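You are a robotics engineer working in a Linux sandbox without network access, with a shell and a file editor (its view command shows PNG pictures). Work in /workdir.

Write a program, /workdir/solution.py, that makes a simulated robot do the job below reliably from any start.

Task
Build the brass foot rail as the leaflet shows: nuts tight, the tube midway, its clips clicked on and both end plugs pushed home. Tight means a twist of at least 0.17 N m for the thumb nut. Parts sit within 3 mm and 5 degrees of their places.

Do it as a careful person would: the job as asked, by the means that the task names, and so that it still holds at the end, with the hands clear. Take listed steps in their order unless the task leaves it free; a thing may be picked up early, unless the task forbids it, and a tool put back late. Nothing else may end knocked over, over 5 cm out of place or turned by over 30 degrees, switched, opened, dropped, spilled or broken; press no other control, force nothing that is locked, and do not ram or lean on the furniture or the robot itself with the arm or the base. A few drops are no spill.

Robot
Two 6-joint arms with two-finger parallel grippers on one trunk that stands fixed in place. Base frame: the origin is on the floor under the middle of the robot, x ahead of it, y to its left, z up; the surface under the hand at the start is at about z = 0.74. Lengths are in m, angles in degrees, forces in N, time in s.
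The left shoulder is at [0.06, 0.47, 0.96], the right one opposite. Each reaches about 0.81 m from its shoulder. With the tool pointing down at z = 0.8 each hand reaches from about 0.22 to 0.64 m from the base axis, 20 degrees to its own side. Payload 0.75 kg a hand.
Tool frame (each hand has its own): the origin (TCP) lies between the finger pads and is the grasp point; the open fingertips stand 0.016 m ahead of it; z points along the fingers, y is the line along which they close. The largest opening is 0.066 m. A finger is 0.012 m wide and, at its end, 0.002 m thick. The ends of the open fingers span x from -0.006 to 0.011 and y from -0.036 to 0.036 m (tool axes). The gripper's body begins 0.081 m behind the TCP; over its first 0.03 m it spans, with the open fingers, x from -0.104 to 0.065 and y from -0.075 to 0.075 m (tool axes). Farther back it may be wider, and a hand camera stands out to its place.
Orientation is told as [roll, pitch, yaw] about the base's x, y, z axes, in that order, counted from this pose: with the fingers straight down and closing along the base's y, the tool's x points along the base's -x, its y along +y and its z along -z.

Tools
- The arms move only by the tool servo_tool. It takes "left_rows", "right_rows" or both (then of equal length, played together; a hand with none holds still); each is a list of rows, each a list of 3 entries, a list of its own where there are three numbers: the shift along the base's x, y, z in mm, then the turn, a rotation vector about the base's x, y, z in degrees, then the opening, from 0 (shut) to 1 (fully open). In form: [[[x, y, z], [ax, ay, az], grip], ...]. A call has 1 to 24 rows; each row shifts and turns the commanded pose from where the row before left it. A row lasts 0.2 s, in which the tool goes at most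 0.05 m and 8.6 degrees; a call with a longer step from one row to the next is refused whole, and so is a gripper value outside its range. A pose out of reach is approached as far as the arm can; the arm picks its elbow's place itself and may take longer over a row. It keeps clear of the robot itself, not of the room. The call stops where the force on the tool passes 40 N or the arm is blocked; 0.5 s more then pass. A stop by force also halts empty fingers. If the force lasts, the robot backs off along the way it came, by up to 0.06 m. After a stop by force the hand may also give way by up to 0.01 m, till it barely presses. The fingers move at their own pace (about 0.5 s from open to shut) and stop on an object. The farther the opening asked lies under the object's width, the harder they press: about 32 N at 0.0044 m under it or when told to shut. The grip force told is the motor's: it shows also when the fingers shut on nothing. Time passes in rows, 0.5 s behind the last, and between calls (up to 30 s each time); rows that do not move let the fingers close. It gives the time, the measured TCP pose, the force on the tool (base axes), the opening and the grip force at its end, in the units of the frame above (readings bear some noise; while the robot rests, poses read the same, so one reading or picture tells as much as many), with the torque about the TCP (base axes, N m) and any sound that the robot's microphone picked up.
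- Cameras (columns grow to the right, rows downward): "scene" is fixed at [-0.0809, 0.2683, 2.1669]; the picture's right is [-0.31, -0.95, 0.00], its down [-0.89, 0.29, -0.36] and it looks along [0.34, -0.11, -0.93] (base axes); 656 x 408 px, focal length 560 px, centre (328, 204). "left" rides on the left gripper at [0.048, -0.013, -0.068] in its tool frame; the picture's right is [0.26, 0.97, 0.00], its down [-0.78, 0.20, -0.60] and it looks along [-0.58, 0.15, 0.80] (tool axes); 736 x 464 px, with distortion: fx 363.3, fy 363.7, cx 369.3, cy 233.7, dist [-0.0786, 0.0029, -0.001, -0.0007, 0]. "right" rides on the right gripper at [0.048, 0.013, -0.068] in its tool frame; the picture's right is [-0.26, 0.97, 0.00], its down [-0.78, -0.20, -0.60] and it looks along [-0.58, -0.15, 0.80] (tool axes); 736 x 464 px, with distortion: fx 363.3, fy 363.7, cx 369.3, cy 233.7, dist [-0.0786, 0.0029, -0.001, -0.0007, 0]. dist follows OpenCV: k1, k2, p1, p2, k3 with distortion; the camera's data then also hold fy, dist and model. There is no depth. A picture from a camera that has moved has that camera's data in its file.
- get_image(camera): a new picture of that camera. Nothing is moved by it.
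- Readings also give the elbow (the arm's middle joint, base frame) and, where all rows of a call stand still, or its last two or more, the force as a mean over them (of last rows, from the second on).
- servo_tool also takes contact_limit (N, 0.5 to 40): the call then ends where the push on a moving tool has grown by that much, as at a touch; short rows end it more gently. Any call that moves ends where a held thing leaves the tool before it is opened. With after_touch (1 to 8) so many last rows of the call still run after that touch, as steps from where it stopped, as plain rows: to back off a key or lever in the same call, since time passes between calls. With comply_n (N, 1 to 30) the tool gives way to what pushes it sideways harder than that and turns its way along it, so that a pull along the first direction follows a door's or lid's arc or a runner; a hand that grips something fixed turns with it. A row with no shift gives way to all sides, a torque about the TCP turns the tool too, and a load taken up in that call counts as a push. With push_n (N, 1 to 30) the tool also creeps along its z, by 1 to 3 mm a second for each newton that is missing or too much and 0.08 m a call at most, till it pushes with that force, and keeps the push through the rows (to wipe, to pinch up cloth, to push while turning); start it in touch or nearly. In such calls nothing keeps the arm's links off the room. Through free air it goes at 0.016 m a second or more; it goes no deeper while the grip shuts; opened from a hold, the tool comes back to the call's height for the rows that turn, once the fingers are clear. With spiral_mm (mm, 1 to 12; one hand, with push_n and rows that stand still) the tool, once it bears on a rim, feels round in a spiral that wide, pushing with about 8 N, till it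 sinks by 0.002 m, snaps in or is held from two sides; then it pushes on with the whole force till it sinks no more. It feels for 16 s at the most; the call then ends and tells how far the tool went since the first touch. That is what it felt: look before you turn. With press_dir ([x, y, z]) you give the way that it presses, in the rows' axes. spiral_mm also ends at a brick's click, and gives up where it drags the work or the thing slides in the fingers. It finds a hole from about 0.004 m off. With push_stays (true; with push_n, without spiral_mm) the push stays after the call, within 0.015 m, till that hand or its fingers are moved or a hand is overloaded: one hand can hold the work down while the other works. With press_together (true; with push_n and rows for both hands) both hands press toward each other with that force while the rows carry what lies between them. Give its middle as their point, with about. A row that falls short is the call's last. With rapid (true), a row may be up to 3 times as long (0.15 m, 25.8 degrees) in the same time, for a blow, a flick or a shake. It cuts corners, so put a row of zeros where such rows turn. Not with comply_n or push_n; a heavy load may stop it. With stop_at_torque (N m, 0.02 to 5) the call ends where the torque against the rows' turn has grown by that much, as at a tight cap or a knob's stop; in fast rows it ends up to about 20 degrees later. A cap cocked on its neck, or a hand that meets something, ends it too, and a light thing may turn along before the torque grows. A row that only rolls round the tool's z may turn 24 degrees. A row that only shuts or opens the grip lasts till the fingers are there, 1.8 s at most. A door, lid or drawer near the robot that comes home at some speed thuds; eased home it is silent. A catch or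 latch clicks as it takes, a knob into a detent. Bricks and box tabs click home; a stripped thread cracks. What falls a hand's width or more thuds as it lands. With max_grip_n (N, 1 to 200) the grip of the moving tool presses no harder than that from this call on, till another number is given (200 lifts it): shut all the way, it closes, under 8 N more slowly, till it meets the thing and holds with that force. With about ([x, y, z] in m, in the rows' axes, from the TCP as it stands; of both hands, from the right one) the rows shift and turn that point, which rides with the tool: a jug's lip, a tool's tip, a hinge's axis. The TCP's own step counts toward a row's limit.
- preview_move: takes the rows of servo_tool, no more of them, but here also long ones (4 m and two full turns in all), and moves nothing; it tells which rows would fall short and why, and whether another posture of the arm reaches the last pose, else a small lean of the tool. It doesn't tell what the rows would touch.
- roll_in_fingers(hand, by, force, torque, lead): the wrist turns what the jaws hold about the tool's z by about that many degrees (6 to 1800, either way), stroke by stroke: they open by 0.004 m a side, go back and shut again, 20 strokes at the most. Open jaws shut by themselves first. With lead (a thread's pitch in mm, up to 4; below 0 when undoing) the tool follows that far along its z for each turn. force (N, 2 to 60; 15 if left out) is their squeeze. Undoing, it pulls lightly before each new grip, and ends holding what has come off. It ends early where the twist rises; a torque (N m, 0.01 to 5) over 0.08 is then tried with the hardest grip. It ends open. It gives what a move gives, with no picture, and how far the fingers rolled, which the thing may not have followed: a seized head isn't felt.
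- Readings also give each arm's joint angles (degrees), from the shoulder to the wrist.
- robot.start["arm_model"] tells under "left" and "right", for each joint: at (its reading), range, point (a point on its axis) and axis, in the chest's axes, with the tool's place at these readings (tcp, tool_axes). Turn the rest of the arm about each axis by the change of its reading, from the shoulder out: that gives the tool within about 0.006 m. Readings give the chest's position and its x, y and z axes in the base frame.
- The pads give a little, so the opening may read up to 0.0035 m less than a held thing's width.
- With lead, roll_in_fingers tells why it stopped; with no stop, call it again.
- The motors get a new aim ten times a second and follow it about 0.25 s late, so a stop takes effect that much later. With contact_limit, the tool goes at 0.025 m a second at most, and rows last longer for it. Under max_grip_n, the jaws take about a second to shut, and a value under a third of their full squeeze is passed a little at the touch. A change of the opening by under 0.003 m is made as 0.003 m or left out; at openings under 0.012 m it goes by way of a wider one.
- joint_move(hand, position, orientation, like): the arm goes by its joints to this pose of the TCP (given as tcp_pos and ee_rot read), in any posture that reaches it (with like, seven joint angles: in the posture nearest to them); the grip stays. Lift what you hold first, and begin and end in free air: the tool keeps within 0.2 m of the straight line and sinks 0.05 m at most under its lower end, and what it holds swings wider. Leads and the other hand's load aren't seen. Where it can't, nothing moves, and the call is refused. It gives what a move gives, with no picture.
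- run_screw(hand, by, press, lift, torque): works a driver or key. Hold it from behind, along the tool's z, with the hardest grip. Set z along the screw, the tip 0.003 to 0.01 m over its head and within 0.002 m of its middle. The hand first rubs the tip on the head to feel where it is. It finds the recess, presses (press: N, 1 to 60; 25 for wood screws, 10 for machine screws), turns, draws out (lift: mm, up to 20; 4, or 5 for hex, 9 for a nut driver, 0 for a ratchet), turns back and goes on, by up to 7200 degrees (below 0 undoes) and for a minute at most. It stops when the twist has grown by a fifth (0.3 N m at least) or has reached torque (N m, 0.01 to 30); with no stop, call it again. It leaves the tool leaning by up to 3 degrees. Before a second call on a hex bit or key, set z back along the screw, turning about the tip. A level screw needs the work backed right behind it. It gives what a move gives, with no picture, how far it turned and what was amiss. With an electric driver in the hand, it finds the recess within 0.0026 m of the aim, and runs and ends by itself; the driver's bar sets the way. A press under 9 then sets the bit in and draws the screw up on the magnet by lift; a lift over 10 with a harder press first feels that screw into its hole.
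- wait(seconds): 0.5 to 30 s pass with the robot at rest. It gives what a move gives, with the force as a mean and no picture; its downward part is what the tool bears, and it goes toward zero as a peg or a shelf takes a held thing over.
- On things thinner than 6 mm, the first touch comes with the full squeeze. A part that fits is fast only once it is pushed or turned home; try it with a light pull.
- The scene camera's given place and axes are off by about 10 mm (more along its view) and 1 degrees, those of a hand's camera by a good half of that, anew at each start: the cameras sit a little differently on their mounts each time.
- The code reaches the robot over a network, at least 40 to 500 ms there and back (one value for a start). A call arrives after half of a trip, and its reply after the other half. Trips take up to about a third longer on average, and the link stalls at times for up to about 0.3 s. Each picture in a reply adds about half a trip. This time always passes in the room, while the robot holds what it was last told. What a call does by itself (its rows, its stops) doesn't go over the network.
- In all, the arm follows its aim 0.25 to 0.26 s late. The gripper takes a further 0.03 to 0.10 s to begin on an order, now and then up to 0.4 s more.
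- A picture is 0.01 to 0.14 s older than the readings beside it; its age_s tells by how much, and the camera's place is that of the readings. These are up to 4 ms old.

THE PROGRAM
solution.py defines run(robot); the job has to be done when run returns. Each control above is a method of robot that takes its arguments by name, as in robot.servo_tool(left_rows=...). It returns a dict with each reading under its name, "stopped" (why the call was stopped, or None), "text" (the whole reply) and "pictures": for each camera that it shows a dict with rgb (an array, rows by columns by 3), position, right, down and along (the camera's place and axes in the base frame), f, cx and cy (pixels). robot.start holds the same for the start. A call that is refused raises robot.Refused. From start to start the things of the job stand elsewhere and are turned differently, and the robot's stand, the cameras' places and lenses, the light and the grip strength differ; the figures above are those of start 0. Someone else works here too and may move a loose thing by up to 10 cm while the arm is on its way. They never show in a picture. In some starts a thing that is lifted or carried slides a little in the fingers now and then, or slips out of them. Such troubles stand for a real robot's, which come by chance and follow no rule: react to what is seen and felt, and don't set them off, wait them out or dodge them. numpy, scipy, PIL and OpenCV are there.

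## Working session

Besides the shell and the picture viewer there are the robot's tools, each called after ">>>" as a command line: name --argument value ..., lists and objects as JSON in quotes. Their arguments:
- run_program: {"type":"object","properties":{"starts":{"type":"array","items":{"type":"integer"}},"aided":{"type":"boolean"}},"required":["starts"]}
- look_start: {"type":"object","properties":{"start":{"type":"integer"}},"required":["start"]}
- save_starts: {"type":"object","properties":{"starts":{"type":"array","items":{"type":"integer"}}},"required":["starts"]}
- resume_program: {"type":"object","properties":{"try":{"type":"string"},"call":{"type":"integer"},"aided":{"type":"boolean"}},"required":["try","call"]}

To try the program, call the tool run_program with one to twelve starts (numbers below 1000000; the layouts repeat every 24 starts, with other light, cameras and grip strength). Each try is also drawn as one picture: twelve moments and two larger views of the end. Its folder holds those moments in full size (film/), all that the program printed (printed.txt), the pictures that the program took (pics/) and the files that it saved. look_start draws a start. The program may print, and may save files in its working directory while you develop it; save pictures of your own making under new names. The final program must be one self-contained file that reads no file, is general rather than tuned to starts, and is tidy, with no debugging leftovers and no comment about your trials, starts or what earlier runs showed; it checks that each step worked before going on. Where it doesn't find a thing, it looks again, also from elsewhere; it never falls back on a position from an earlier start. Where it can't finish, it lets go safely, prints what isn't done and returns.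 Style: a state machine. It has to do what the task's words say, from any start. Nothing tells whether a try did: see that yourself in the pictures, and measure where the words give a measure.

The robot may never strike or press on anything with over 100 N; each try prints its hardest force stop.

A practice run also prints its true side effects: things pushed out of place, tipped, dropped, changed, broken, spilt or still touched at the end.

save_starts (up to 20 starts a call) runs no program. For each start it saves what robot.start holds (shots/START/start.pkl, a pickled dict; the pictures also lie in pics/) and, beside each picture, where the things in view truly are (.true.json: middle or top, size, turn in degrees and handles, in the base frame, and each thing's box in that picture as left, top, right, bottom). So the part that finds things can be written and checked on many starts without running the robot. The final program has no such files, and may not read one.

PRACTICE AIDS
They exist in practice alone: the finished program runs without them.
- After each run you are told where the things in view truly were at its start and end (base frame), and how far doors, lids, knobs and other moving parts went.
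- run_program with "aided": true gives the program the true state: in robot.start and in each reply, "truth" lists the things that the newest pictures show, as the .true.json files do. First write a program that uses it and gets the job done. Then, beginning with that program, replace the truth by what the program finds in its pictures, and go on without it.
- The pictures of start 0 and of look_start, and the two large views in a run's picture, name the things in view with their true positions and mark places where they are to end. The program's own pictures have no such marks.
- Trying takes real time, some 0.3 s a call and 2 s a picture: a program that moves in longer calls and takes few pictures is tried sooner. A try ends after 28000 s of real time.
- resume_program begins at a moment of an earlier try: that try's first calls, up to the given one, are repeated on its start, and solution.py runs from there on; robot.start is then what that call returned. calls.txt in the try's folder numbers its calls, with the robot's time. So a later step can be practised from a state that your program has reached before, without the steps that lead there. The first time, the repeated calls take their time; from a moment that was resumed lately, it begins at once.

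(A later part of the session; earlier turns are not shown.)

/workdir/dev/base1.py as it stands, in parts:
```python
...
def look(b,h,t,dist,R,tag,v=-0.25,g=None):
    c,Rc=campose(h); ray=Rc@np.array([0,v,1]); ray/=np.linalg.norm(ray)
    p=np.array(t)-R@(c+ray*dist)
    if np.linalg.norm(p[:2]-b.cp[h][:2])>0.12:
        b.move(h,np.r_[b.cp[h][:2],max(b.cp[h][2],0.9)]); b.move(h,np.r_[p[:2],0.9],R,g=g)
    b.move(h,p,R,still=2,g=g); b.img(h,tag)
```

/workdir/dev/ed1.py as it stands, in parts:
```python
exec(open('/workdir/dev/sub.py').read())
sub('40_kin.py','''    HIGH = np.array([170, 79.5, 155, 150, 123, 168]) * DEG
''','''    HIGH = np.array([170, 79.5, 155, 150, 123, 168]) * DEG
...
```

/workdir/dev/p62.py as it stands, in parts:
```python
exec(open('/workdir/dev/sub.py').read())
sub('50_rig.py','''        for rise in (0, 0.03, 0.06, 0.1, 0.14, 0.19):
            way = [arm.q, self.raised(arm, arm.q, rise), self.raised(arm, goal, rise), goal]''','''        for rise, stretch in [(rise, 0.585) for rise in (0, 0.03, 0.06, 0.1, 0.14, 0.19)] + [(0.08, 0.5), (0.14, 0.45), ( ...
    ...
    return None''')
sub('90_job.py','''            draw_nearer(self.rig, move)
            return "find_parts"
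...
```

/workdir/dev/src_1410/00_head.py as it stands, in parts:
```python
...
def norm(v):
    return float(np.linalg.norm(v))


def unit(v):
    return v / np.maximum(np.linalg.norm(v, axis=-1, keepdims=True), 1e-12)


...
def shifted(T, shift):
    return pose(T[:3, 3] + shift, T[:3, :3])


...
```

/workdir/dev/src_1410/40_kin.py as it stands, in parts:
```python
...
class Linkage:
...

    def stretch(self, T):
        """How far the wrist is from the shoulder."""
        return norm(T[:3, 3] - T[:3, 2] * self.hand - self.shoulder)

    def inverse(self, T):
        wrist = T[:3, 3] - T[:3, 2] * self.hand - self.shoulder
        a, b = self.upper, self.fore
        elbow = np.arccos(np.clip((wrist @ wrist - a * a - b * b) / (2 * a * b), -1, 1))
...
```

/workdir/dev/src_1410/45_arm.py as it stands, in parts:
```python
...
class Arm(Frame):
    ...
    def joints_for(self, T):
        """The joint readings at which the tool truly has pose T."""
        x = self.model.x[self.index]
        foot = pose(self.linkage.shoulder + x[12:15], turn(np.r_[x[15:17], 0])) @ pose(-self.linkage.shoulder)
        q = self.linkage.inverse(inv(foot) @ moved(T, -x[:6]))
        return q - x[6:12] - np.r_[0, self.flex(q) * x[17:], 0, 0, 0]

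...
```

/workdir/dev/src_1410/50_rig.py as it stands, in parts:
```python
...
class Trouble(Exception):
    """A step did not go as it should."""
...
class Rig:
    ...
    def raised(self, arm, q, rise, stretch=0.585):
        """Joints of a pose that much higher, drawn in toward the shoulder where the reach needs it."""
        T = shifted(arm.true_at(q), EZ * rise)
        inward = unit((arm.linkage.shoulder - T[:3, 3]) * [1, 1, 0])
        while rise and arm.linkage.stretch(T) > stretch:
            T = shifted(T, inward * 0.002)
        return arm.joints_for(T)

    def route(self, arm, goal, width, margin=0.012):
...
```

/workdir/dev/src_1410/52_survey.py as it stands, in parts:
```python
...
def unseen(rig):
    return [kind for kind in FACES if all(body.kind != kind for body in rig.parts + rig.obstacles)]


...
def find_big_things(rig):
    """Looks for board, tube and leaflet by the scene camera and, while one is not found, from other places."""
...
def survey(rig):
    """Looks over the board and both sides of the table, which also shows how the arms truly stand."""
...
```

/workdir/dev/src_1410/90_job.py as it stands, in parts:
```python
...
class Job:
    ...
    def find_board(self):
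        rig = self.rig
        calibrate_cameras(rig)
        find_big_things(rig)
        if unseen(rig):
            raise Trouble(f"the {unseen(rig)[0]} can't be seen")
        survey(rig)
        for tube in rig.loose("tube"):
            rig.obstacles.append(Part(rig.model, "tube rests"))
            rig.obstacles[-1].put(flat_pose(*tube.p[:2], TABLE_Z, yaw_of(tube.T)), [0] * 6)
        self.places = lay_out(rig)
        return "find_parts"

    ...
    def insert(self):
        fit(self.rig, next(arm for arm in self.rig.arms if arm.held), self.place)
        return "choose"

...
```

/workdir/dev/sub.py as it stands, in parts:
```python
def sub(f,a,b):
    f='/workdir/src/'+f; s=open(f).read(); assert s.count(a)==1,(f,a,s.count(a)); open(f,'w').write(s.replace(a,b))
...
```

```bash
cd /workdir && cat src/60_carry.py src/70_nuts.py
```

```text
# ---------------------------------------------------------------- picking up, putting down and fitting

def approach(rig, arm, part, T, opening):
    """Brings the hand before a loose part and looks again; gives the motion by which the part lies otherwise than thought."""
    before, rig.last_seen = part.T, part.p
    park(rig, rig.other(arm))
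    for view in (backed(T, 0.055), view_of(rig, arm, *part.p[:2], 0.2, 0, part.p[2])):
        if view is not None:
            rig.travel({arm: view}, opening)
            part.stir(4, 5)
            share = observe(rig, rig.picture(arm), part).get(part, 0)
            log('  approach', part.kind, arm.name, round(share, 2), gap(before, part.T) / U)
            if share > 0.3:
                break
    else:
        part.sure = False
        raise Trouble(f"the {part.kind} is not where it was")
    motion = part.T @ inv(before)
    if strain(arm, motion @ T, planning=False) + crowding(rig.room(part), [motion @ T], opening, -0.5 * MM, -4 * MM) == np.inf:
        raise Trouble(f"the hand has no room at the {part.kind}")
    if arm.adrift or norm(gap(arm.T, backed(motion @ T, 0.055))[:3]) > 0.02:
        rig.travel({arm: backed(motion @ T, 0.055)})
    return motion


def grasp(rig, leg):
    arm, hold, part = leg.arm, leg.hold, leg.part
    T = approach(rig, arm, part, leg.grasp, hold.opening) @ leg.grasp
    rig.glide(arm, backed(T, 0.022))
    rig.settle({arm: backed(T, 0.022)}, (1.5, 1.5, 2.5), tries=3, most=5 * MM)
    rig.glide(arm, shifted(T, EZ * 0.5 * MM))
    rig.settle({arm: shifted(T, EZ * 0.5 * MM)}, (1, 1, 1), tries=4, most=3.5 * MM)
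    log('  at', gap(T, arm.T) / U)
    rig.set_grip(0, arm)
    log('  width', arm.width, gap(T, arm.T) / U)
    if hold.rough and arm.width > 0.009:
        hold.width = arm.width + 0.0015
    if abs(arm.width + 0.0015 - hold.width) > min(0.005, hold.width / 2):
        rig.set_grip(hold.opening, arm)
        rig.glide(arm, backed(arm.T, 0.055), push=0 * EZ)
        rig.lose(part)
        raise Trouble(f"the fingers missed the {part.kind}")
    local = inv(T) @ part.T
    local[[0, 2], 3] = (inv(arm.T) @ part.T)[[0, 2], 3]
    part.put(local, [0.6, 0.3, 0.6, 0.5, 0.7, 0.5], arm)
    arm.held, arm.hold, arm.weight, part.merit = part, hold, WEIGHT[part.kind], 0.55
    rig.glide(arm, arm.true_at(rig.raised(arm, arm.q, 0.045, max(0.585, arm.linkage.stretch(arm.T)))), rest=2)
    if not hold.rough:
        check_hold(rig, arm)


def see_hold(rig, picture, references=()):
    """Measures how the part sits in the fingers, and how the hand stands to some fitted things; tells whether it could.

    That the part has slid a little, or far, is believed only where it explains the picture clearly better.
    """
    arm, model = picture.camera.parent, rig.model
    part, x, P, trials = arm.held, model.x, model.P, []
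    before = part.local
    for slide, sink, tip, doubt in ((0.15, 0, 0.2, 0), (1.5, 1.5, 3, 0.1), (2.5, 6, 10, 0.15)):
        model.x, model.P = x.copy(), P.copy()
        part.loosen([slide, slide / 5, slide, tip / 4, tip, tip / 4])
        part.loosen_along(arm.T[2, :3] * [1, 0, 1] * sink)
        share = rig.measure(picture, [part, *references], 0.25)[part]
        log('    trial', slide, round(share, 2), gap(before, part.local) / U)
        if not trials or part.shape.distance(carry(inv(part.local), [PAD]))[0] < 3 * MM:
            trials.append((share - doubt, share, model.x, model.P))
        if sink and max(trial[0] for trial in trials) > 0.75 * part.merit:
            break
    _, share, model.x, model.P = max(trials, key=lambda trial: trial[0])
    log('  hold', part.kind, round(share, 2), gap(before, part.local) / U, 'width', arm.width)
    part.share = share
    if share > 0.27:
        arm.hold.tool, part.merit = inv(part.local), max(share, 0.45)
    return share > 0.27


def check_hold(rig, arm, references=()):
    if not see_hold(rig, rig.picture(arm), references):
        raise Trouble(f"the {arm.held.kind} can't be made out in the fingers")


def tool_for(arm, T_part):
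    """The tool's pose that gives the held part this pose."""
    return T_part @ inv(arm.held.local)


def turn_frame(arm, T_part, T_tool):
    """Takes that likeness of the held part for its frame which has pose T_part when the tool is at T_tool."""
    part = arm.held
    if T_tool is None:
        raise Trouble(f"the {part.kind} is not held so that it can be set in place")
    part.base = part.base @ min(likenesses(part.kind), key=lambda like: norm(gap(T_tool @ part.local @ like, T_part)[3:]))
    arm.hold.tool = inv(part.local)


def release(rig, arm, opening):
    """Opens the fingers and draws the hand back from its part."""
    rig.last_seen, arm.held, arm.weight = arm.held.p, None, 0.0
    rig.set_grip(opening, arm)
    rig.glide(arm, backed(arm.T, 0.055), rest=2)


def put_down(rig, arm, rest):
    """Sets the held part down. One that is left to tip over, or may have turned in a rough grip, has to be looked for."""
    part = arm.held
    turn_frame(arm, rest, best_reach(arm, rig.room(), part.kind, rest, arm.hold, planning=False)[1])
    rig.travel({arm: shifted(tool_for(arm, rest), EZ * 0.03)})
    picture = rig.picture(arm)
    if see_hold(rig, picture):
        observe(rig, picture)
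    else:
        rig.dropped.add(part.kind)
    if rig.room().gap_to(footprint(part, rest), table=False) < 2 * MM:
        raise Trouble(f"the spot for the {part.kind} is not free")
    rig.glide(arm, shifted(tool_for(arm, rest), EZ * 0.008))
    arm.weight = 0.0
    rig.glide(arm, tool_for(arm, rest), push=-1.5 * EZ, speed=0.15)
    log('  put down', gap(rest, part.T) / U)
    part.merit = 0.3
    part.lay(pose((*part.p[:2], rest[2, 3]), turn(EZ * yaw_of(part.T @ inv(rest))) @ rest[:3, :3]), 3, 3)
    release(rig, arm, arm.hold.opening)
    if 0.5 < rest[2, 2] < 0.99 or arm.hold.rough and rest[2, 2] > -0.99:
        rig.lose(part)


def put_aside(rig, arm):
    """Sets a held part down on a free spot, upright if that can be done."""
    part, room = arm.held, rig.room()
    for margin, tip in [(0.025, UPRIGHT), (0.01, UPRIGHT)] + [(0.029, tip) for tip in LEANS[part.kind] + TIPS[part.kind]]:
        legs = (Leg(best_reach(arm, room, part.kind, rest, arm.hold, planning=False)[0], part, arm, arm.hold, rest=rest)
                for rest in resting_places(rig, part, [room], margin, arm, arm, tip))
        for leg in cheapest(itertools.islice((leg for leg in legs if leg.cost < np.inf), 40)):
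            return put_down(rig, arm, leg.rest)
    raise Trouble(f"there is no spot for the {part.kind}")


def let_go(rig):
    """Lowers what the hands hold onto whatever is below, opens them and draws them back."""
    arms = [arm for arm in rig.arms if arm.held is not None]
    part, room = arms[0].held, rig.room()
    points = carry(part.T, part.shape.hull)
    fall = next(d for d in np.arange(0, 1, 2 * MM) if room.gap_to(points - EZ * d) < MM
                or min(room.arm_gap(arm, arm.joints_for(shifted(arm.T, -EZ * d)), arm.width, None) for arm in arms) < MM)
    rig.glide_all({arm: shifted(arm.T, -EZ * fall) for arm in arms}, speed=0.2, may_stop=True)
    rig.lose(part)
    rig.set_grip(arms[0].hold.opening, *arms)
    rig.glide_all({arm: backed(arm.T, 0.055) for arm in arms})


def draw_nearer(rig, drag):
    arm, part = drag.arm, drag.part
    hole = carry(part.T, drag.hole)
    shift = carry(approach(rig, arm, part, drag.poses[0], 0), hole) - hole
    poses = [shifted(T, shift) for T in drag.poses]
    rig.glide(arm, shifted(poses[0], EZ * 0.006))
    rig.settle({arm: shifted(poses[0], EZ * 0.006)}, (0.8, 0.8, 1.5), FINGERTIP.mean(0))
    rig.glide(arm, poses[0], push=-2 * EZ, speed=0.15)
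    log('  hooked', gap(poses[0], arm.T) / U)
    rig.play(rig.lines({arm: poses[1:]}, pushes={arm: -2.5 * EZ}, rest=1), 0.12)
    log('  drawn', gap(poses[-1], arm.T) / U)
    part.lay(shifted(drag.end, shift), 8, 10)
    rig.last_seen = part.p
    rig.dropped.add(part.kind)
    rig.glide(arm, shifted(arm.T, EZ * 0.012), rest=0)
    rig.glide(arm, backed(arm.T, 0.06), rest=2)
    observe(rig, rig.picture(arm))


def line_up(rig, arm, place, out):
    """Holds the part that far before its place, and looks at both."""
    T = tool_for(arm, place.at(out))
    if strain(arm, T, planning=False) == np.inf:
        raise Trouble(f"the {place.kind} has turned too far in the fingers")
    (rig.glide(arm, T, rest=2) if norm(arm.p - T[:3, 3]) < 0.025 else rig.travel({arm: T}))
    if place.kind == "plug":
        place.host.part.loosen([1.5, 0, 0, 0, 0, 0])
    check_hold(rig, arm, rig.fitted_near(place.at()[:3, 3]))


def fit(rig, arm, place):
    """Threads the held part onto its studs or into its seat and lets it go there."""
    part = arm.held
    turn_frame(arm, place.at(), place.reach(arm, rig.room(), arm.hold, planning=False)[1])
    line_up(rig, arm, place, place.clear + 0.024)
    entered = max(place.clear - 0.008, place.short)
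    push, play = (0 * EZ, 2 * MM) if place.kind == "plug" else (-EZ, 3 * MM)
    slack, veer = 0.6 + 0.9 * np.abs(place.axis), np.zeros(3)
    for x, y in ((0, 0), (0, 0), (0, 1), (0, -1), (1, 0), (-1, 0), (1, 1), (-1, -1), (1, -1), (-1, 1)):
        line_up(rig, arm, place, place.clear + 0.007)

        def tool_at(out):
            return tool_for(arm, place.at(out) @ pose(np.array([x, y, 0]) * 1.1 * MM - veer))

        rig.settle({arm: tool_at(place.clear + 0.003)}, slack, part.local[:3, 3])
        log('  settled', gap(place.at(), part.T) / U)
        rig.glide(arm, tool_at(entered), push=push, speed=0.15, rest=2)
        log('  entered', gap(place.at(), part.T) / U)
        check_hold(rig, arm, rig.fitted_near(place.at()[:3, 3]))
        miss, angle = place.miss(part)
        log('  miss', miss / MM, angle / DEG, 'want', entered / MM)
        if miss[2] < (entered + place.clear) / 2 and norm(miss[:2]) < play and angle < 5 * DEG:
            if place.kind != "plug":
                arm.weight = 0.0
            if entered > place.short:
                rig.glide(arm, tool_at(place.short), push=push, speed=0.2, rest=2)
                log('  home', gap(place.at(), part.T) / U)
            if place.kind != "plug" or norm(place.miss(part)[0][:2]) < 3 * MM:
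                break
        veer = np.clip(miss * [0.3, 0.3, 0], -1.3 * MM, 1.3 * MM)
    else:
        rig.glide(arm, shifted(arm.T, place.axis * 0.03))
        raise Trouble(f"the {place.kind} does not go into its place")
    place.fill(part)
    release(rig, arm, place.opening(arm.hold))
    check_place(rig, arm, place)


def see_seat(rig, picture, place):
    """Measures a fitted part; tells whether the picture shows it in its seat."""
    part = place.part
    part.loosen(np.r_[0.3 + 2.5 * np.abs(place.home[:3, 2]), [0.3] * 3])
    shares = rig.measure(picture, rig.fitted_near(part.p), 0.25)
    miss, angle = place.miss(part)
    play = 1 + max(miss[2], 0) / 0.01
    log('  check', place.kind, [(p.kind, round(s, 2)) for p, s in shares.items()], miss / MM, angle / DEG)
    return shares[part] > 0.25 and miss[2] < place.most and norm(miss[:2]) < 3 * MM * play and angle < 5 * DEG * play


def check_place(rig, arm, place):
    """Gives how far a fitted part is from home. One that no view shows in its seat counts as loose again."""
    part, stand = place.part, arm.T
    if see_seat(rig, rig.picture(arm), place):
        return place.miss(part)[0][2]
    views = [view_of(rig, arm, *part.p[:2], distance, swing, part.p[2])
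             for distance, swing in ((0.18, 0), (0.2, 50), (0.2, -50), (0.27, 20), (0.3, -20))]
    for view in [view for view in views if view is not None][:2]:
        rig.travel({arm: view})
        if see_seat(rig, rig.picture(arm), place):
            rig.travel({arm: stand})
            return place.miss(part)[0][2]
    place.part, place.finished, rig.last_seen = None, False, part.p
    rig.dropped.add(place.kind)
    part.put(part.T, [3, 3, 4, 4, 4, 4])
    part.sure = False
    raise Trouble(f"the {place.kind} is not in its place")




# ---------------------------------------------------------------- turning the nuts

STROKE_OPENING, PITCH = 27.5 * MM, 1 * MM


class Stroke:
    """A clockwise turn of the hand about a stud, from one bearing to another."""

    def __init__(self, cost, arm, hold, first, last):
        self.cost, self.arm, self.hold, self.first, self.last = cost, arm, hold, first, last

    def poses(self, seat):
        count = 2 + int((self.last - self.first) / (16 * DEG))
        return [seat @ pose(R=turn(-EZ * a)) @ self.hold.tool for a in np.linspace(self.first, self.last, count)]


def plan_stroke(rig, nut, seat):
    """The longest stroke, with room to spare, that an arm can make round a nut on its seat."""
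    room, step = rig.room(nut), 3 * DEG
    best = Stroke(np.inf, None, None, 0, 0)
    for lean in sorted(range(-60, 61, 6), key=abs):
        if best.cost < 1 + (lean / 40) ** 2:
            break
        hold = Hold((0, 0, 9.2 + min(abs(lean), 30) / 15), EY, 21.6, lean)
        poses = [seat @ pose(R=turn(-EZ * i * step)) @ hold.tool for i in range(120)]
        for arm in rig.arms:
            costs, rolls = np.array([strain(arm, T) for T in poses]) / 2, np.zeros(120)
            for i in np.flatnonzero(costs < np.inf):
                upper = carry(poses[i], (FINGER_SKIN + FINGER_SIDE * STROKE_OPENING / 2)[FINGER_SKIN[:, 2] < 0])
                spare = min(room.gap_to(upper), room.body_gap(poses[i]) + 0.004)
                costs[i] += max(1 - spare / 0.004, 0) ** 2 * 4 if spare > -0.003 else np.inf
                rolls[i] = arm.joints_for(poses[i])[5]
            costs[np.abs(rolls - np.roll(rolls, 1)) > 4] = np.inf
            for count in range(4, 56):
                spans = costs[(np.arange(120)[:, None] + np.arange(count + 1)) % 120]
                total = 50 / count + 0.5 * (spans.mean(1) + spans.max(1)) + (lean / 40) ** 2
                if total.min() < best.cost:
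                    best = Stroke(total.min(), arm, hold, total.argmin() * step, (total.argmin() + count) * step)
    if best.arm is None:
        raise Trouble("no hand has room to turn the nut")
    return best


def straddle(rig, arm, T):
    """Sets the slightly open fingers down on both sides of a nut, or corrects them where they stand there."""
    for _ in range(5):
        if not arm.adrift and norm(arm.p - T[:3, 3]) < 8 * MM and rig.settle({arm: T}, (1.6, 1.6, 2), tries=2, most=np.inf) < 3.5 * MM:
            return
        if arm.adrift:
            rig.glide(arm, backed(T, 0.03), push=0 * EZ)
            rig.anchor(arm)
        rig.glide(arm, backed(T, 0.014))
        if rig.settle({arm: backed(T, 0.014)}, (1, 1, 2), tries=4, most=np.inf) < 5 * MM:
            rig.glide(arm, T, push=0 * EZ, speed=0.2, rest=2)
        log('  straddle', gap(T, arm.T) / U)
    raise Trouble("the fingers don't go down round the nut")


def turn_nut(rig, arm, poses, limit, fast):
    """Grips the nut and turns it through the poses; gives the angle, and whether the twist reached its limit."""
    straddle(rig, arm, poses[0])
    start = arm.T
    course = [(arm.command, 0)] + rig.lines({arm: poses[1:]}, 0, {arm: -EZ}, rest=1, pace=17 * DEG)[arm][1:]
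    stopped = rig.play({arm: course}, 1.0 if fast else 0.25, True, rapid=fast, stop_at_torque=limit)
    angle, width = norm(gap(start, arm.T)[3:]), arm.width
    log('    stroke', round(angle / DEG), 'of', round(norm(gap(poses[0], poses[-1])[3:]) / DEG), limit, 'from', gap(poses[0], start)[:3] / MM, 'w', width,
        'M', arm.torque, 'end', (carry(arm.T, PAD) - carry(poses[0], PAD)) / MM)
    if not 0.016 < width < 0.026 or stopped and "torque" not in stopped:
        rig.set_grip(STROKE_OPENING, arm)
        raise Trouble("the fingers lost the nut")
    return angle, bool(stopped)


def turn_back(rig, arm, poses):
    """Opens the fingers a little and goes back to the first of the poses."""
    opening = [(arm.command_for(arm.joints_for(poses[-1])), STROKE_OPENING)] * 2
    back = rig.lines({arm: poses[-2::-1]}, STROKE_OPENING, rest=1, pace=17 * DEG)[arm]
    rig.play({arm: opening + back}, rapid=True)


def work_nut(rig, stroke, place, limits, fast):
    """Looks at a nut, then makes a stroke for each limit of the twist; gives its height and whether a limit was reached."""
    arm = stroke.arm

    def left():
        return max(THREAD_Z - PLATE_Z - place.turns * PITCH, 0)

    rig.travel({arm: backed(stroke.poses(place.at())[0], 0.045)}, STROKE_OPENING)
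    place.part.put(shifted(place.home, EZ * left()), [0.5, 0.5, 0, 0.2, 0.2, 0], rig.board)
    height = check_place(rig, arm, place)
    if not place.turns:
        place.sank = height < 4.4 * MM
    log('  height', round(height / MM, 1), 'turns', round(place.turns, 2), truth_near(rig, 'nut', place.part.p))
    for limit in limits:
        poses = stroke.poses(place.at(left() / 3))[:None if fast else 5]
        angle, firm = turn_nut(rig, arm, poses, limit, fast)
        place.turns += angle / (2 * np.pi)
        if firm:
            rig.set_grip(STROKE_OPENING, arm)
            break
        turn_back(rig, arm, poses)
    rig.glide(arm, backed(arm.T, 0.03), push=0 * EZ, rest=0)
    return height, firm


def tighten_nut(rig, place):
    """Runs a nut down its stud, then pulls it on till it stands well over the twist that is asked for.

    One that has sunk to the plate unturned, and spins there, is upside down: it counts as loose again.
    """
    stroke = plan_stroke(rig, place.part, place.at())
    log('stroke', stroke.arm.name, stroke.hold.lean, round(stroke.first / DEG), round(stroke.last / DEG), round(stroke.cost, 1))
    park(rig, rig.other(stroke.arm))
    strokes = 1 + int(3.6 * 2 * np.pi / (stroke.last - stroke.first))
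    for _ in range(5):
        if work_nut(rig, stroke, place, [0.2] * strokes, True)[1] or place.turns > 7:
            height, firm = work_nut(rig, stroke, place, (0.3, 0.28, 0.24, 0.2, 0.18), False)
            if firm and (height < 3.5 * MM or place.turns > 8):
                return
            if place.sank and not firm and place.turns > 7.5:
                place.part.put(place.at() @ turned_over("nut"), [0.5, 0.5, 0.5, 0.3, 0.3, 0])
                place.part = None
                rig.dropped.add("nut")
                raise Trouble("the nut is upside down")
    raise Trouble("the nut does not come tight")
```

```bash
cd /workdir && cat src/80_tube.py src/12_kit.py; cat dev/aided.py dev/rec.py
```

```text
# ---------------------------------------------------------------- the tube, its clips and its plugs

def tube_holds(rig, tube, seat):
    """For each arm, the best hold near its end of the tube, both where it lies and on its seat."""
    room, holds = rig.room(tube), {}
    for arm in rig.arms:
        best = np.inf, None
        for x, roll, lean in itertools.product((188, 200, 172), range(0, 51, 10), (0, 10, 20, 30, 40)):
            hold = Hold((arm.side * x, 0, 0), -arm.side * EY, 38, -lean, (roll / 45) ** 2 + abs(x - 188) / 15, -4)
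            hold.tool = pose(EZ * TUBE_RADIUS, turn(-EX * roll * DEG)) @ hold.tool
            poses = [T @ hold.tool for T in (tube.T, seat)]
            cost = hold.cost + sum(strain(arm, T) + strain(arm, shifted(T, EZ * 0.035)) + 0.3 * strain(arm, backed(T, 0.055)) for T in poses)
            if cost < best[0] and room.finger_gap(poses[0], hold.opening) > 2 * MM:
                cost += crowding(room, poses + [backed(T, 0.025) for T in poses], hold.opening)
                best = min(best, (cost, hold), key=lambda option: option[0])
        if best[1] is None:
            raise Trouble("a hand can't get at the tube")
        holds[arm] = best[1]
        log('  tube hold', arm.name, round(best[0], 1), best[1].lean, best[1].tool[:3, 3] / MM, best[1].tool[:3, 2])
    return holds


def grasp_tube(rig, tube, seat):
    if tube.T[:3, 0] @ seat[:3, 0] < 0:
        tube.base = tube.base @ pose(R=turn(EZ * np.pi))
    holds = tube_holds(rig, tube, seat)

    def poses(back):
        return {arm: backed(tube.T @ hold.tool, back) for arm, hold in holds.items()}

    rig.travel(poses(0.055), Arm.OPENING - 0.008)
    tube.loosen([3, 3, 0.5, 0, 0, 0.5])
    before = tube.T
    shares = [observe(rig, rig.picture(arm)).get(tube, 0) for arm in rig.arms]
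    log('  tube seen', shares, gap(before, tube.T) / U)
    if min(shares) < 0.25:
        if tube in rig.parts:
            rig.forget(tube)
        raise Trouble("the tube is not where it was")
    if norm(gap(before, tube.T)[:3]) > 0.01:
        raise Trouble("the tube lies otherwise than thought")
    rig.glide_all(poses(0.03))
    rig.settle(poses(0.03), (1.5, 1.5, 2.5), tries=3)
    rig.glide_all(poses(0))
    rig.settle(poses(0), (1, 1, 1.2), tries=3)
    rig.set_grip(0, *rig.arms)
    log('  width', [arm.width for arm in rig.arms], [gap(T, arm.T) / U for arm, T in poses(0).items()])
    if any(abs(arm.width + 0.0015 - 2 * TUBE_RADIUS) > 0.005 for arm in rig.arms):
        rig.set_grip(holds[rig.left].opening, *rig.arms)
        raise Trouble("the fingers missed the tube")
    for arm, hold in holds.items():
        hold.tool = inv(tube.T) @ arm.T
        arm.held, arm.hold, arm.weight = tube, hold, WEIGHT["tube"] / 2


def move_tube(rig, way, push=None, speed=0.4):
    """Carries the tube in both hands through some poses."""
    tube, pushes = rig.left.held, None if push is None else dict.fromkeys(rig.arms, push)
    way = [between(A, B, share) for A, B in zip([tube.T] + way, way)
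           for share in np.linspace(0, 1, 2 + int(norm(gap(A, B)[3:]) / 0.1))[1:]]
    try:
        rig.play(rig.lines({arm: [T @ arm.hold.tool for T in way] for arm in rig.arms}, pushes=pushes, rest=2), speed)
    finally:
        if tube in rig.parts:
            misses = [arm.p - (way[-1] @ arm.hold.tool)[:3, 3] for arm in rig.arms]
            tube.put(shifted(way[-1], np.mean(misses, 0)), [2, 2, 2, 0.3, 0.3, 0.3])


def lay_tube(rig, place):
    tube = rig.loose("tube")[0]
    grasp_tube(rig, tube, place.at())
    over = place.at(0.036)
    move_tube(rig, [shifted(tube.T, EZ * (over[2, 3] - tube.p[2])), over])
    for out in (0.024, 0.01):
        tube.loosen([2, 3, 2, 0.3, 0, 0.3])
        shares = [rig.measure(rig.picture(arm), [tube] + rig.fitted_near(arm.p)) for arm in rig.arms]
        log('  tube over', [[(p.kind, round(s, 2)) for p, s in share.items()] for share in shares], gap(place.at(), tube.T) / U)
        for arm in rig.arms:
            arm.hold.tool = inv(tube.T) @ arm.T
        move_tube(rig, [place.at(out)])
        if norm(place.miss(tube)[0][:2]) < 2.5 * MM:
            break
    for arm in rig.arms:
        arm.weight = 0.0
    move_tube(rig, [place.at()], -EZ, 0.2)
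    log('  tube down', gap(place.at(), tube.T) / U)
    place.part, rig.left.held, rig.right.held = tube, None, None
    tube.put(place.home, [2, 0.5, 0.5, 0, 0.1, 0.1], rig.board)
    rig.set_grip(rig.left.hold.opening, *rig.arms)
    rig.glide_all({arm: backed(arm.T, 0.055) for arm in rig.arms}, rest=2)
    check_tube(rig, place)


def check_tube(rig, place, slide=4):
    """Measures the tube in its saddles by both cameras, allowing for a slide in mm; gives how far it lies off midway."""
    tube = place.part
    tube.loosen([slide, 0.3, 0.5, 0, 0.1, 0.1])
    shares = [rig.measure(rig.picture(arm), rig.fitted_near(arm.p, 0.15))[tube] for arm in rig.arms]
    miss, angle = place.miss(tube)
    log('  check tube', shares, miss / MM, angle / DEG, truth_near(rig, 'tube', tube.p))
    if max(shares) < 0.25 or norm(miss[1:]) > 3 * MM or abs(miss[0]) > 0.06:
        if all(part.is_loose for part in rig.parts if part.kind == "clip"):
            place.part, place.finished = None, False
            rig.forget(tube)
        raise Trouble("the tube is not in its saddles")
    return miss[0]


def press_clip(rig, place):
    """Presses a clip down by the shut fingertips till it clicks."""
    clip, room = place.part, rig.room(place.part)
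    stances = list(itertools.product(range(-30, 31, 10), range(9, 50, 3), (0, 180)))
    hooks = {arm: best_hook(arm, room, carry(place.at(MM), EZ * CLIP_TOP), stances, 0) for arm in rig.arms}
    arm = min(hooks, key=lambda arm: hooks[arm][0])
    if hooks[arm][1] is None:
        raise Trouble("no hand can press the clip")
    relation = inv(place.at()) @ hooks[arm][1]
    park(rig, rig.other(arm))
    rig.travel({arm: backed(hooks[arm][1], 0.05)}, 0)
    out = check_place(rig, arm, place)
    T, clicks = place.at() @ relation, rig.clicks
    rig.glide(arm, shifted(T, EZ * (out + 0.005)))
    rig.settle({arm: shifted(T, EZ * (out + 0.005))}, (1, 1, 2), FINGERTIP.mean(0), tries=4)
    for force in (2, 8, 12, 16, 20, 24, 28):
        stopped = rig.glide(arm, T, push=-EZ * force, speed=0.25, rest=2, may_stop=True)
        log('  press', hooks[arm][2], force, gap(T, arm.T) / U, arm.force, 'offset', norm(gap(arm.linkage.forward(arm.command), arm.linkage.forward(arm.q))[:3]))
        if stopped or rig.clicks > clicks or norm(gap(T, arm.T)[:3]) > 0.012:
            break
    rig.glide(arm, shifted(T, EZ * 0.01), push=0 * EZ)
    rig.glide(arm, backed(arm.T, 0.045), push=0 * EZ)
    rig.anchor(arm)
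    check_place(rig, arm, place)


def plug_pushers(rig, plugs):
    """For each arm, its plug's place and the pose, in that place's frame, of the shut fingertips on the plug's cap."""
    room, pushers = rig.room(plugs[0].base, *[place.part for place in plugs]), {}
    for arm, place in zip((rig.right, rig.left), plugs):
        holds = [Hold((0, 0, PLUG_HEIGHT / MM), EY, 0, lean, abs(lean) / 20, 8.3) for lean in (0, 8, -8, 16, -16, 24, -24)]
        options = [(best_reach(arm, room, "plug", place.at(), hold, place.axis * 0.02, MM), hold.cost) for hold in holds]
        (_, T), _ = min(options, key=lambda option: option[0][0] + option[1])
        if T is None:
            raise Trouble("a hand can't get at its end plug")
        pushers[arm] = place, inv(place.at()) @ T
    return pushers


def press_plugs(rig, tube_place, plugs):
    """Presses both plugs home against each other, then slides the tube midway between the fingertips."""
    pushers = plug_pushers(rig, plugs)

    def poses(out=0.0):
        return {arm: place.at(out) @ relation for arm, (place, relation) in pushers.items()}

    def pushes(force):
        return {arm: -place.axis * force for arm, (place, _) in pushers.items()}

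    def off_midway():
        return np.mean([arm.p - T[:3, 3] for arm, T in poses().items()], 0) @ along + tube_place.miss(tube_place.part)[0][0]

    along = rig.board.T[:3, 0]
    rig.travel(poses(0.045), 0)
    tube_place.part.loosen([2, 0, 0, 0, 0, 0])
    out = max([check_place(rig, arm, place) for arm, (place, _) in pushers.items()])
    rig.glide_all(poses(max(out, 0) + 0.005))
    rig.settle(poses(max(out, 0) + 0.005), (1, 2, 1), FINGERTIP.mean(0), tries=4)
    goals = {arm: shifted(T, -along * tube_place.miss(tube_place.part)[0][0]) for arm, T in poses().items()}
    for force in (3, 8, 13, 18, 24):
        commands = {arm: arm.command_for(arm.q, 0, push) for arm, push in pushes(force).items()}
        if max(norm(gap(arm.linkage.forward(q), arm.linkage.forward(arm.q))[:3]) for arm, q in commands.items()) > 0.05:
            break
        stopped = rig.glide_all(goals, pushes=pushes(force), speed=0.25, rest=2, may_stop=True)
        log('  press', force, [gap(T, arm.T)[:3] / MM for arm, T in goals.items()], [arm.force for arm in goals])
        if stopped or max(norm(np.cross(arm.p - T[:3, 3], along)) for arm, T in goals.items()) > 0.01:
            break
    extra = 0.0
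    for _ in range(7):
        rig.glide_all({arm: shifted(T, along * extra) for arm, T in goals.items()}, pushes=pushes(4), speed=0.2, rest=2)
        log('  shift', extra / MM, off_midway() / MM)
        if abs(off_midway()) < 0.6 * MM:
            break
        extra = np.clip(extra - off_midway(), -0.02, 0.02)
    tube_place.part.base = shifted(tube_place.part.base, EX * (off_midway() - tube_place.miss(tube_place.part)[0][0]))
    rig.glide_all(poses(0.03), pushes=pushes(0), speed=0.3)
    for arm, (place, _) in pushers.items():
        place.part.put(inv(place.base.T) @ place.at(), [1, 0.3, 0.3, 0.3, 0.3, 0.3], place.base)
        arm.adrift = True


def view_ends(rig, place):
    """Points both cameras down at the tube's ends."""
    ends = {arm: carry(place.at(), (arm.side * (TUBE_HALF - 0.03), 0, TUBE_RADIUS)) for arm in rig.arms}
    views = {arm: view_of(rig, arm, x, y, 0.19, 0, z) for arm, (x, y, z) in ends.items()}
    rig.travel({arm: view_of(rig, arm, *ends[arm][:2], 0.3) if T is None else T for arm, T in views.items()}, Arm.OPENING)

BOTH = (-1, 1)


def board_shape():
    stud = [(0, 19.9), (2.85, 19.9), (2.85, 58.4), (2.15, 59.7), (0, 59.7)]
    return Shape([(box((-229.8, 229.8), (-54.8, 54.8), (0, 19.9)), WALNUT)]
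                 + [(lathe(stud, at=(x, 0, 0), sides=16), STEEL) for x in (-185, -85, 85, 185)]
                 + [(box((-12, 12), (s * 54.8, s * 77), (0, 1.5)), STEEL) for s in BOTH], step=1.51)


def block_shape():
    return Shape([(box((-70, 70), (-24.9, 24.9), (0, 18.1)), OAK)] + [hole(3.7, s * 50, 18.1) for s in BOTH])


def bracket_shape():
    post = [(0, 4.7), (16, 4.7), (10.6, 8.5), (10.6, 29.6), (0, 29.6)]
    return Shape([(box((-64, 64), (-19.9, 19.9), (0, 4.7)), BRASS), (lathe(post, sides=24), BRASS),
                  (ring(19.4, 24.4, -11.8, 11.8, at=(0, 0, 52), axis="x", span=(180, 360), sides=16), BRASS)]
                 + [(box((s * 8.2, s * 11.8), (t * 23.4, t * 27.7), (41.5, 51.9)), BRASS) for s in BOTH for t in BOTH]
                 + [hole(3.6, s * 50, 4.7) for s in BOTH])


def nut_shape():
    """Its knurled wall mirrors what is round it, so only its faces have a colour of their own."""
    wall = [(0, 0.02), (10.85, 0.02), (11.1, 1.5), (11.1, 10.5), (10.85, 11.98), (0, 11.98)]
    return Shape([(ring(0, 10.85, z, z + 0.02, sides=24), STEEL) for z in (11.98, 0)]
                 + [(lathe(wall, sides=24), ANY), hole(3.5, 0, 12), hole(3.5, 0, 0)])


def tube_shape():
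    return Shape([(ring(16.5, 19, -220, 220, at=(0, 0, 19), axis="x", sides=48), BRASS)], step=3.01)


def clip_shape():
    return Shape([(ring(19.7, 24.6, -11.8, 11.8, at=(0, 0, 9.7), axis="x", span=(0, 180), sides=16), BRASS)]
                 + [(box((-7.3, 7.3), (s * 23.4, s * 28), (0, 17.4)), BRASS) for s in BOTH])


def plug_shape():
    dome = [(19 * np.cos(a), 35.2 + 9.8 * np.sin(a)) for a in np.linspace(0, np.pi / 2, 7)]
    return Shape([(lathe([(0, 0), (14.15, 0), (15.6, 3), (15.6, 26.7), (19, 26.7)] + dome), BRASS)])


def finger_shape(side):
    cuts = [(15.2, -1.05, 8.95, 8.95, 1.16, -0.27, -0.27), (-18.8, -12.4, 15.4, 16, 15.7, 2.7, 3.4),
            (-45, -25, 30, 30, 22, 4, 4), (-62, -25, 32, 32, 24, 4, 4)]
    sections = [[(back, side * pad_back, z), (pad_front, side * pad, z), (front, side * outer, z), (back, side * outer, z)]
                for z, back, pad_front, front, outer, pad_back, pad in cuts]
    return Shape([(loft(sections), BLACK)], exact_above=-17)


def leaflet_shape():
    """The leaning leaflet; the hands also keep out of the room behind it, where its prop stands."""
    shape = Shape([(loft([[(x, 96, 0), (x, -37, 265), (x, -38, 265), (x, 95, 0)] for x in (-210, 210)]), PAPER)], step=5.01)
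    shape.solids = [(np.array([0, -z / 4, z + 5]) * MM, np.array([210, 96 - z / 4, 5]) * MM, None) for z in range(0, 265, 10)]
    shape.low[1] = -0.096
    return shape


def tube_rests_shape():
    return Shape([(box((s * 125, s * 155), (-32, 32), (0, 22)), OAK) for s in BOTH], step=5.01)


def trunk_shape():
    """The slab that carries the arms, from the chest."""
    return Shape([(box((-300, 184), (-640, 640), (-260, -121)), BLACK)], step=100)


SHAPES = {"board": board_shape(), "block": block_shape(), "bracket": bracket_shape(), "nut": nut_shape(),
          "tube": tube_shape(), "clip": clip_shape(), "plug": plug_shape(), "leaflet": leaflet_shape(),
          "tube rests": tube_rests_shape(), "trunk": trunk_shape(), "finger+": finger_shape(1), "finger-": finger_shape(-1)}
# The middle and the half sides, in mm, of the face by which a big thing is found, and how far ahead it is looked for.
FACES = {"board": ((0, 0, 20), (230, 0, 0), (0, 55, 0)), "tube": ((0, 0, 19), (220, 0, 0), (0, 19, 0)),
         "leaflet": ((0, 29, 132), (210, 0, 0), (0, -66, 132))}
AHEAD = {"board": 0.52, "tube": 0.42, "leaflet": 0.76}
KIT = {"block": 2, "bracket": 2, "nut": 4, "tube": 1, "clip": 2, "plug": 2}
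ROUND = ("nut", "plug")
WEIGHT = {"block": 0.9, "bracket": 2.8, "nut": 0.3, "tube": 3.6, "clip": 0.7, "plug": 2.4}

# Heights over the table, and places along the board and the tube.
BOARD_TOP, BLOCK_Z, BRACKET_Z, PLATE_Z, THREAD_Z, STUD_TOP, AXIS_Z = np.array([20, 22.3, 40.7, 45.4, 52, 60, 92.6]) * MM
PAIR_X, STUD_X = 0.135, (-0.185, -0.085, 0.085, 0.185)
TUBE_HALF, TUBE_RADIUS, SPIGOT, PLUG_HEIGHT, CLIP_AXIS, CLIP_TOP = np.array([220, 19, 26.7, 45, 9.7, 34.3]) * MM


import time, pickle, zlib, base64, io
U = np.repeat([MM, DEG], 3)
KIND={'oak block':'block','rail bracket':'bracket','brass tube':'tube','end plug':'plug','thumb nut':'nut','saddle clip':'clip'}
def truth_near(rig,kind,p,r=.03):
    return [(t['centre'],t['yaw'],t.get('tilt'),t['foot_top_z']) for t in (rig.robot.truth or ()) if KIND.get(t['name'])==kind and np.hypot(t['centre'][0]-p[0],t['centre'][1]-p[1])<r]
class _P(pickle.Pickler):
    def persistent_id(s,o):
        if isinstance(o,type) and o.__name__ in ('Job','Rig','Arm','Frame','Part','Model','Place','Hold','Linkage','Lag','Leg'): return ('C',o.__name__)
        if isinstance(o,Shape): return ('S',[k for k,v in SHAPES.items() if v is o][0])
        if isinstance(o,Rec): return ('R',0)
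def save_state(job,state):
    rig=job.rig; rig.reply={k:v for k,v in rig.reply.items() if k not in ('pictures','truth')}
    b=io.BytesIO(); _P(b).dump((job,state,rig.robot.n)); open(f'state_{rig.robot.n}.pkl','wb').write(zlib.compress(b.getvalue()))
def load_state(robot,blob):
    class L(pickle.Unpickler):
        def persistent_load(s,i): return {'C':globals(),'S':SHAPES,'R':[robot]}[i[0]][i[1]]
    job,state,robot.n=L(io.BytesIO(zlib.decompress(blob))).load(); return job,state
CAP=2900
def drive(job,state,until=lambda job,state:False):
    t0=job.rig.reply['clock']
    while state and not until(job,state) and job.rig.reply['clock']<t0+CAP:
        if state!='choose':
            save_state(job,state); log(f'== {state} {job.place.kind+str(job.places.index(job.place)) if job.place in job.places else ""} call {job.rig.robot.n} clock {job.rig.reply["clock"]:.0f} cpu {time.process_time():.0f} n {len(job.rig.model.x)}')
        state=job.step(state)
    if state: save_state(job,state); log('== end at',state,'call',job.rig.robot.n)
    return state
def begin(robot):
    return load_state(robot,base64.b85decode(STATE)) if 'STATE' in globals() else (Job(robot),'find_board')
def run(robot):
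    job,state=begin(robot); drive(job,state); job.report()


# ---- dev recorder
import pickle as _pk, time as _time, traceback as _tb
_logf = open('log.txt', 'w')
def log(*a):
    with np.printoptions(suppress=True, linewidth=220, precision=2):
        _logf.write(' '.join(str(x) for x in a) + '\n'); _logf.flush()
print = log
class Rec:
    def __init__(s, robot):
        s._r = robot; s.start = robot.start; s.Refused = robot.Refused; s._f = open('rec.pkl', 'wb'); s.n = 0; s.truth = None
        s._put('start', {}, robot.start)
    def _put(s, n, a, r):
        r = dict(r); s.truth = r.get('truth', s.truth)
        if 'pictures' in r: r['pictures'] = {c: {k: v for k, v in p.items() if k != 'rgb'} for c, p in r['pictures'].items()}
        _pk.dump((n, a, r), s._f); s._f.flush()
    def __getattr__(s, n):
        def f(**a):
            s.n += 1
            try: r = getattr(s._r, n)(**a)
            except s.Refused as e:
                log('REFUSED', n, e); s._put(n, a, {'refused': str(e)}); raise
            s._put(n, a, r)
            if r.get('clock', 0) > s.start['clock'] + CAP + 300: raise SystemError('cap')
            return r
        return f
    def note(s, **a): _pk.dump(('note', a, {}), s._f)
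_run = run
def run(robot):
    try: _run(Rec(robot))
    except Exception:
        log(_tb.format_exc()); raise
```

```bash
cd /workdir && python3 - <<'E'
import sys; sys.path.insert(0,'dev')
from sub import *
sub('40_kin.py','''    def stretch(self, T):
        """How far the wrist is from the shoulder."""
        return norm(T[:3, 3] - T[:3, 2] * self.hand - self.shoulder)

    def inverse(self, T):
        wrist = T[:3, 3] - T[:3, 2] * self.hand - self.shoulder
''','''    def wrist(self, T):
        """The way from the shoulder to the wrist when the tool is at pose T."""
        return T[:3, 3] - T[:3, 2] * self.hand - self.shoulder

    def stretch(self, T):
        return norm(self.wrist(T))

    def inverse(self, T):
        wrist = self.wrist(T)
''')
sub('50_rig.py','''        inward = unit((arm.linkage.shoulder - T[:3, 3]) * [1, 1, 0])
        while rise and arm.linkage.stretch(T) > stretch:
            T = shifted(T, inward * 0.002)
        return arm.joints_for(T)
''','''        wrist = arm.linkage.wrist(T)
        excess = norm(wrist[:2]) - np.sqrt(max(stretch ** 2 - wrist[2] ** 2, 0.25 ** 2)) if rise else 0
        return arm.joints_for(shifted(T, -unit(wrist * [1, 1, 0]) * max(excess, 0)))
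''')
sub('90_job.py','''        find_big_things(rig)
        if unseen(rig):
            raise Trouble(f"the {unseen(rig)[0]} can't be seen")
        survey(rig)
''','''        for look in (find_big_things, survey):
            look(rig)
            if unseen(rig):
                raise Trouble(f"the {unseen(rig)[0]} can't be seen")
''')
E
grep -h "big tube" runs/04[0-2]_*/log.txt | awk '{print $3}' | sort -n | tr '\n' ' '; echo; grep -n "sweep\|big\|gone" runs/042_start119/log.txt | head -30; echo; grep -v "option" runs/042_start1041/log.txt | cut -c1-220 | head -90
```

```text
0.08 0.43 0.52 0.56 0.56 0.58 0.59 0.59 0.61 0.61 0.62 0.62 0.62 0.71 
4:  sweep 0.53
5:  big board 0.72 [0.52 0.07 0.74] 89
6:  sweep 0.42
7:  sweep 0.27
8:  big leaflet 0.62 [0.75 0.06 0.74] 94
9:  sweep 0.47
10:  sweep 0.44
11:  big tube 0.43 [ 0.34 -0.05  0.74] 90
23:  gone tube [ 0.33 -0.03  0.75] 0.04 0.89260054
27:  gone clip [ 0.32 -0.31  0.74] 0.0 0.012820513
28:  gone clip [ 0.32 -0.31  0.74] 0.0 0.31171313
31:  sweep 0.47
32:  big tube 0.61 [0.34 0.06 0.74] 89

== find_board  call 0 clock 0 cpu 1 n 62
fingers left [0.8  0.71] [-6.6  -0.82 -3.47  0.   -0.17 -0.14]
fingers right [0.72 0.68] [ 8.05 -2.26 -8.11 -0.45 -0.18  0.15]
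  sweep 0.54
  big board 0.66 [0.45 0.01 0.74] 90
  sweep 0.53
  big tube 0.58 [0.27 0.01 0.75] 90
  sweep 0.44
  sweep 0.51
  sweep 0.68
  big leaflet 0.82 [0.67 0.02 0.74] 87
  new clip 1 0.67 [442.77 281.78 757.15] [0. 0. 1.] [([0.449, 0.285, 0.757], -25.0, 0, [0.74, 0.774])]
  new nut 1 0.66 [328.14 -56.53 746.02] [-0. -0.  1.] [([0.333, -0.052, 0.746], 180.0, 0, [0.74, 0.752]), ([0.386, -0.043, 0.746], -55.0, 0, [0.74, 0.752])]
  new clip 1 0.74 [554.8  333.07 757.15] [-0.  0.  1.] [([0.561, 0.337, 0.757], 149.0, 0, [0.74, 0.774])]
  new block 1 0.64 [366.18 268.51 749.06] [-0. -0.  1.] [([0.372, 0.274, 0.749], -91.0, 0, [0.74, 0.759])]
  new plug 1 0.66 [ 495.93 -294.5   762.49] [-0.  0.  1.] [([0.499, -0.289, 0.762], -101.0, 0, [0.74, 0.785])]
  new nut 1 0.83 [382.28 -48.48 746.02] [-0. -0.  1.] [([0.333, -0.052, 0.746], 180.0, 0, [0.74, 0.752]), ([0.386, -0.043, 0.746], -55.0, 0, [0.74, 0.752])]
  new bracket 1 0.67 [ 631.88 -368.68  766.  ] [0. 0. 1.] [([0.635, -0.364, 0.766], 103.0, 0, [0.74, 0.792])]
  new nut 1 0.82 [ 524.13 -348.99  746.02] [-0. -0.  1.] [([0.527, -0.344, 0.746], -105.0, 0, [0.74, 0.752])]
  new plug 1 0.8 [ 311.75 -424.71  762.49] [0. 0. 1.] [([0.316, -0.42, 0.762], -88.0, 0, [0.74, 0.785])]
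  new bracket 1 0.72 [ 302.21 -299.07  766.  ] [0. 0. 1.] [([0.306, -0.294, 0.766], 120.0, 0, [0.74, 0.792])]
  ADRIFT left [-0.02 -0.3  -0.13  0.16  0.14 -0.02]
  new block 1 0.72 [390.7  425.6  749.07] [-0.  0.  1.] [([0.392, 0.429, 0.749], 0.0, 0, [0.74, 0.759])]
== find_parts  call 28 clock 39 cpu 12 n 152
search ['nut']
search ['nut']
search ['nut']
search ['nut']
search ['nut']
search ['nut']
search ['nut']
search ['nut']
search ['nut']
search ['nut']
search ['nut']
search ['nut']
search ['nut']
search ['nut']
search ['nut']
search ['nut']
search ['nut']
search ['nut']
search ['nut']
search ['nut']
search ['nut']
search ['nut']
END board [456.69  15.35 740.45] 89.68405787955223
END tube [276.5   16.69 751.81] 89.67169171390753
END leaflet [685.19   9.12 739.65] 85.89614673571295
PARTS [('block', np.True_), ('block', np.True_), ('bracket', np.True_), ('bracket', np.True_), ('clip', np.True_), ('clip', np.True_), ('nut', np.True_), ('nut', np.True_), ('nut', np.True_), ('plug', np.True_), ('plug',
== end at clear call 82
not done: block, block, bracket, bracket, nut, nut, nut, nut, tube, clip, clip, plug, plug
```

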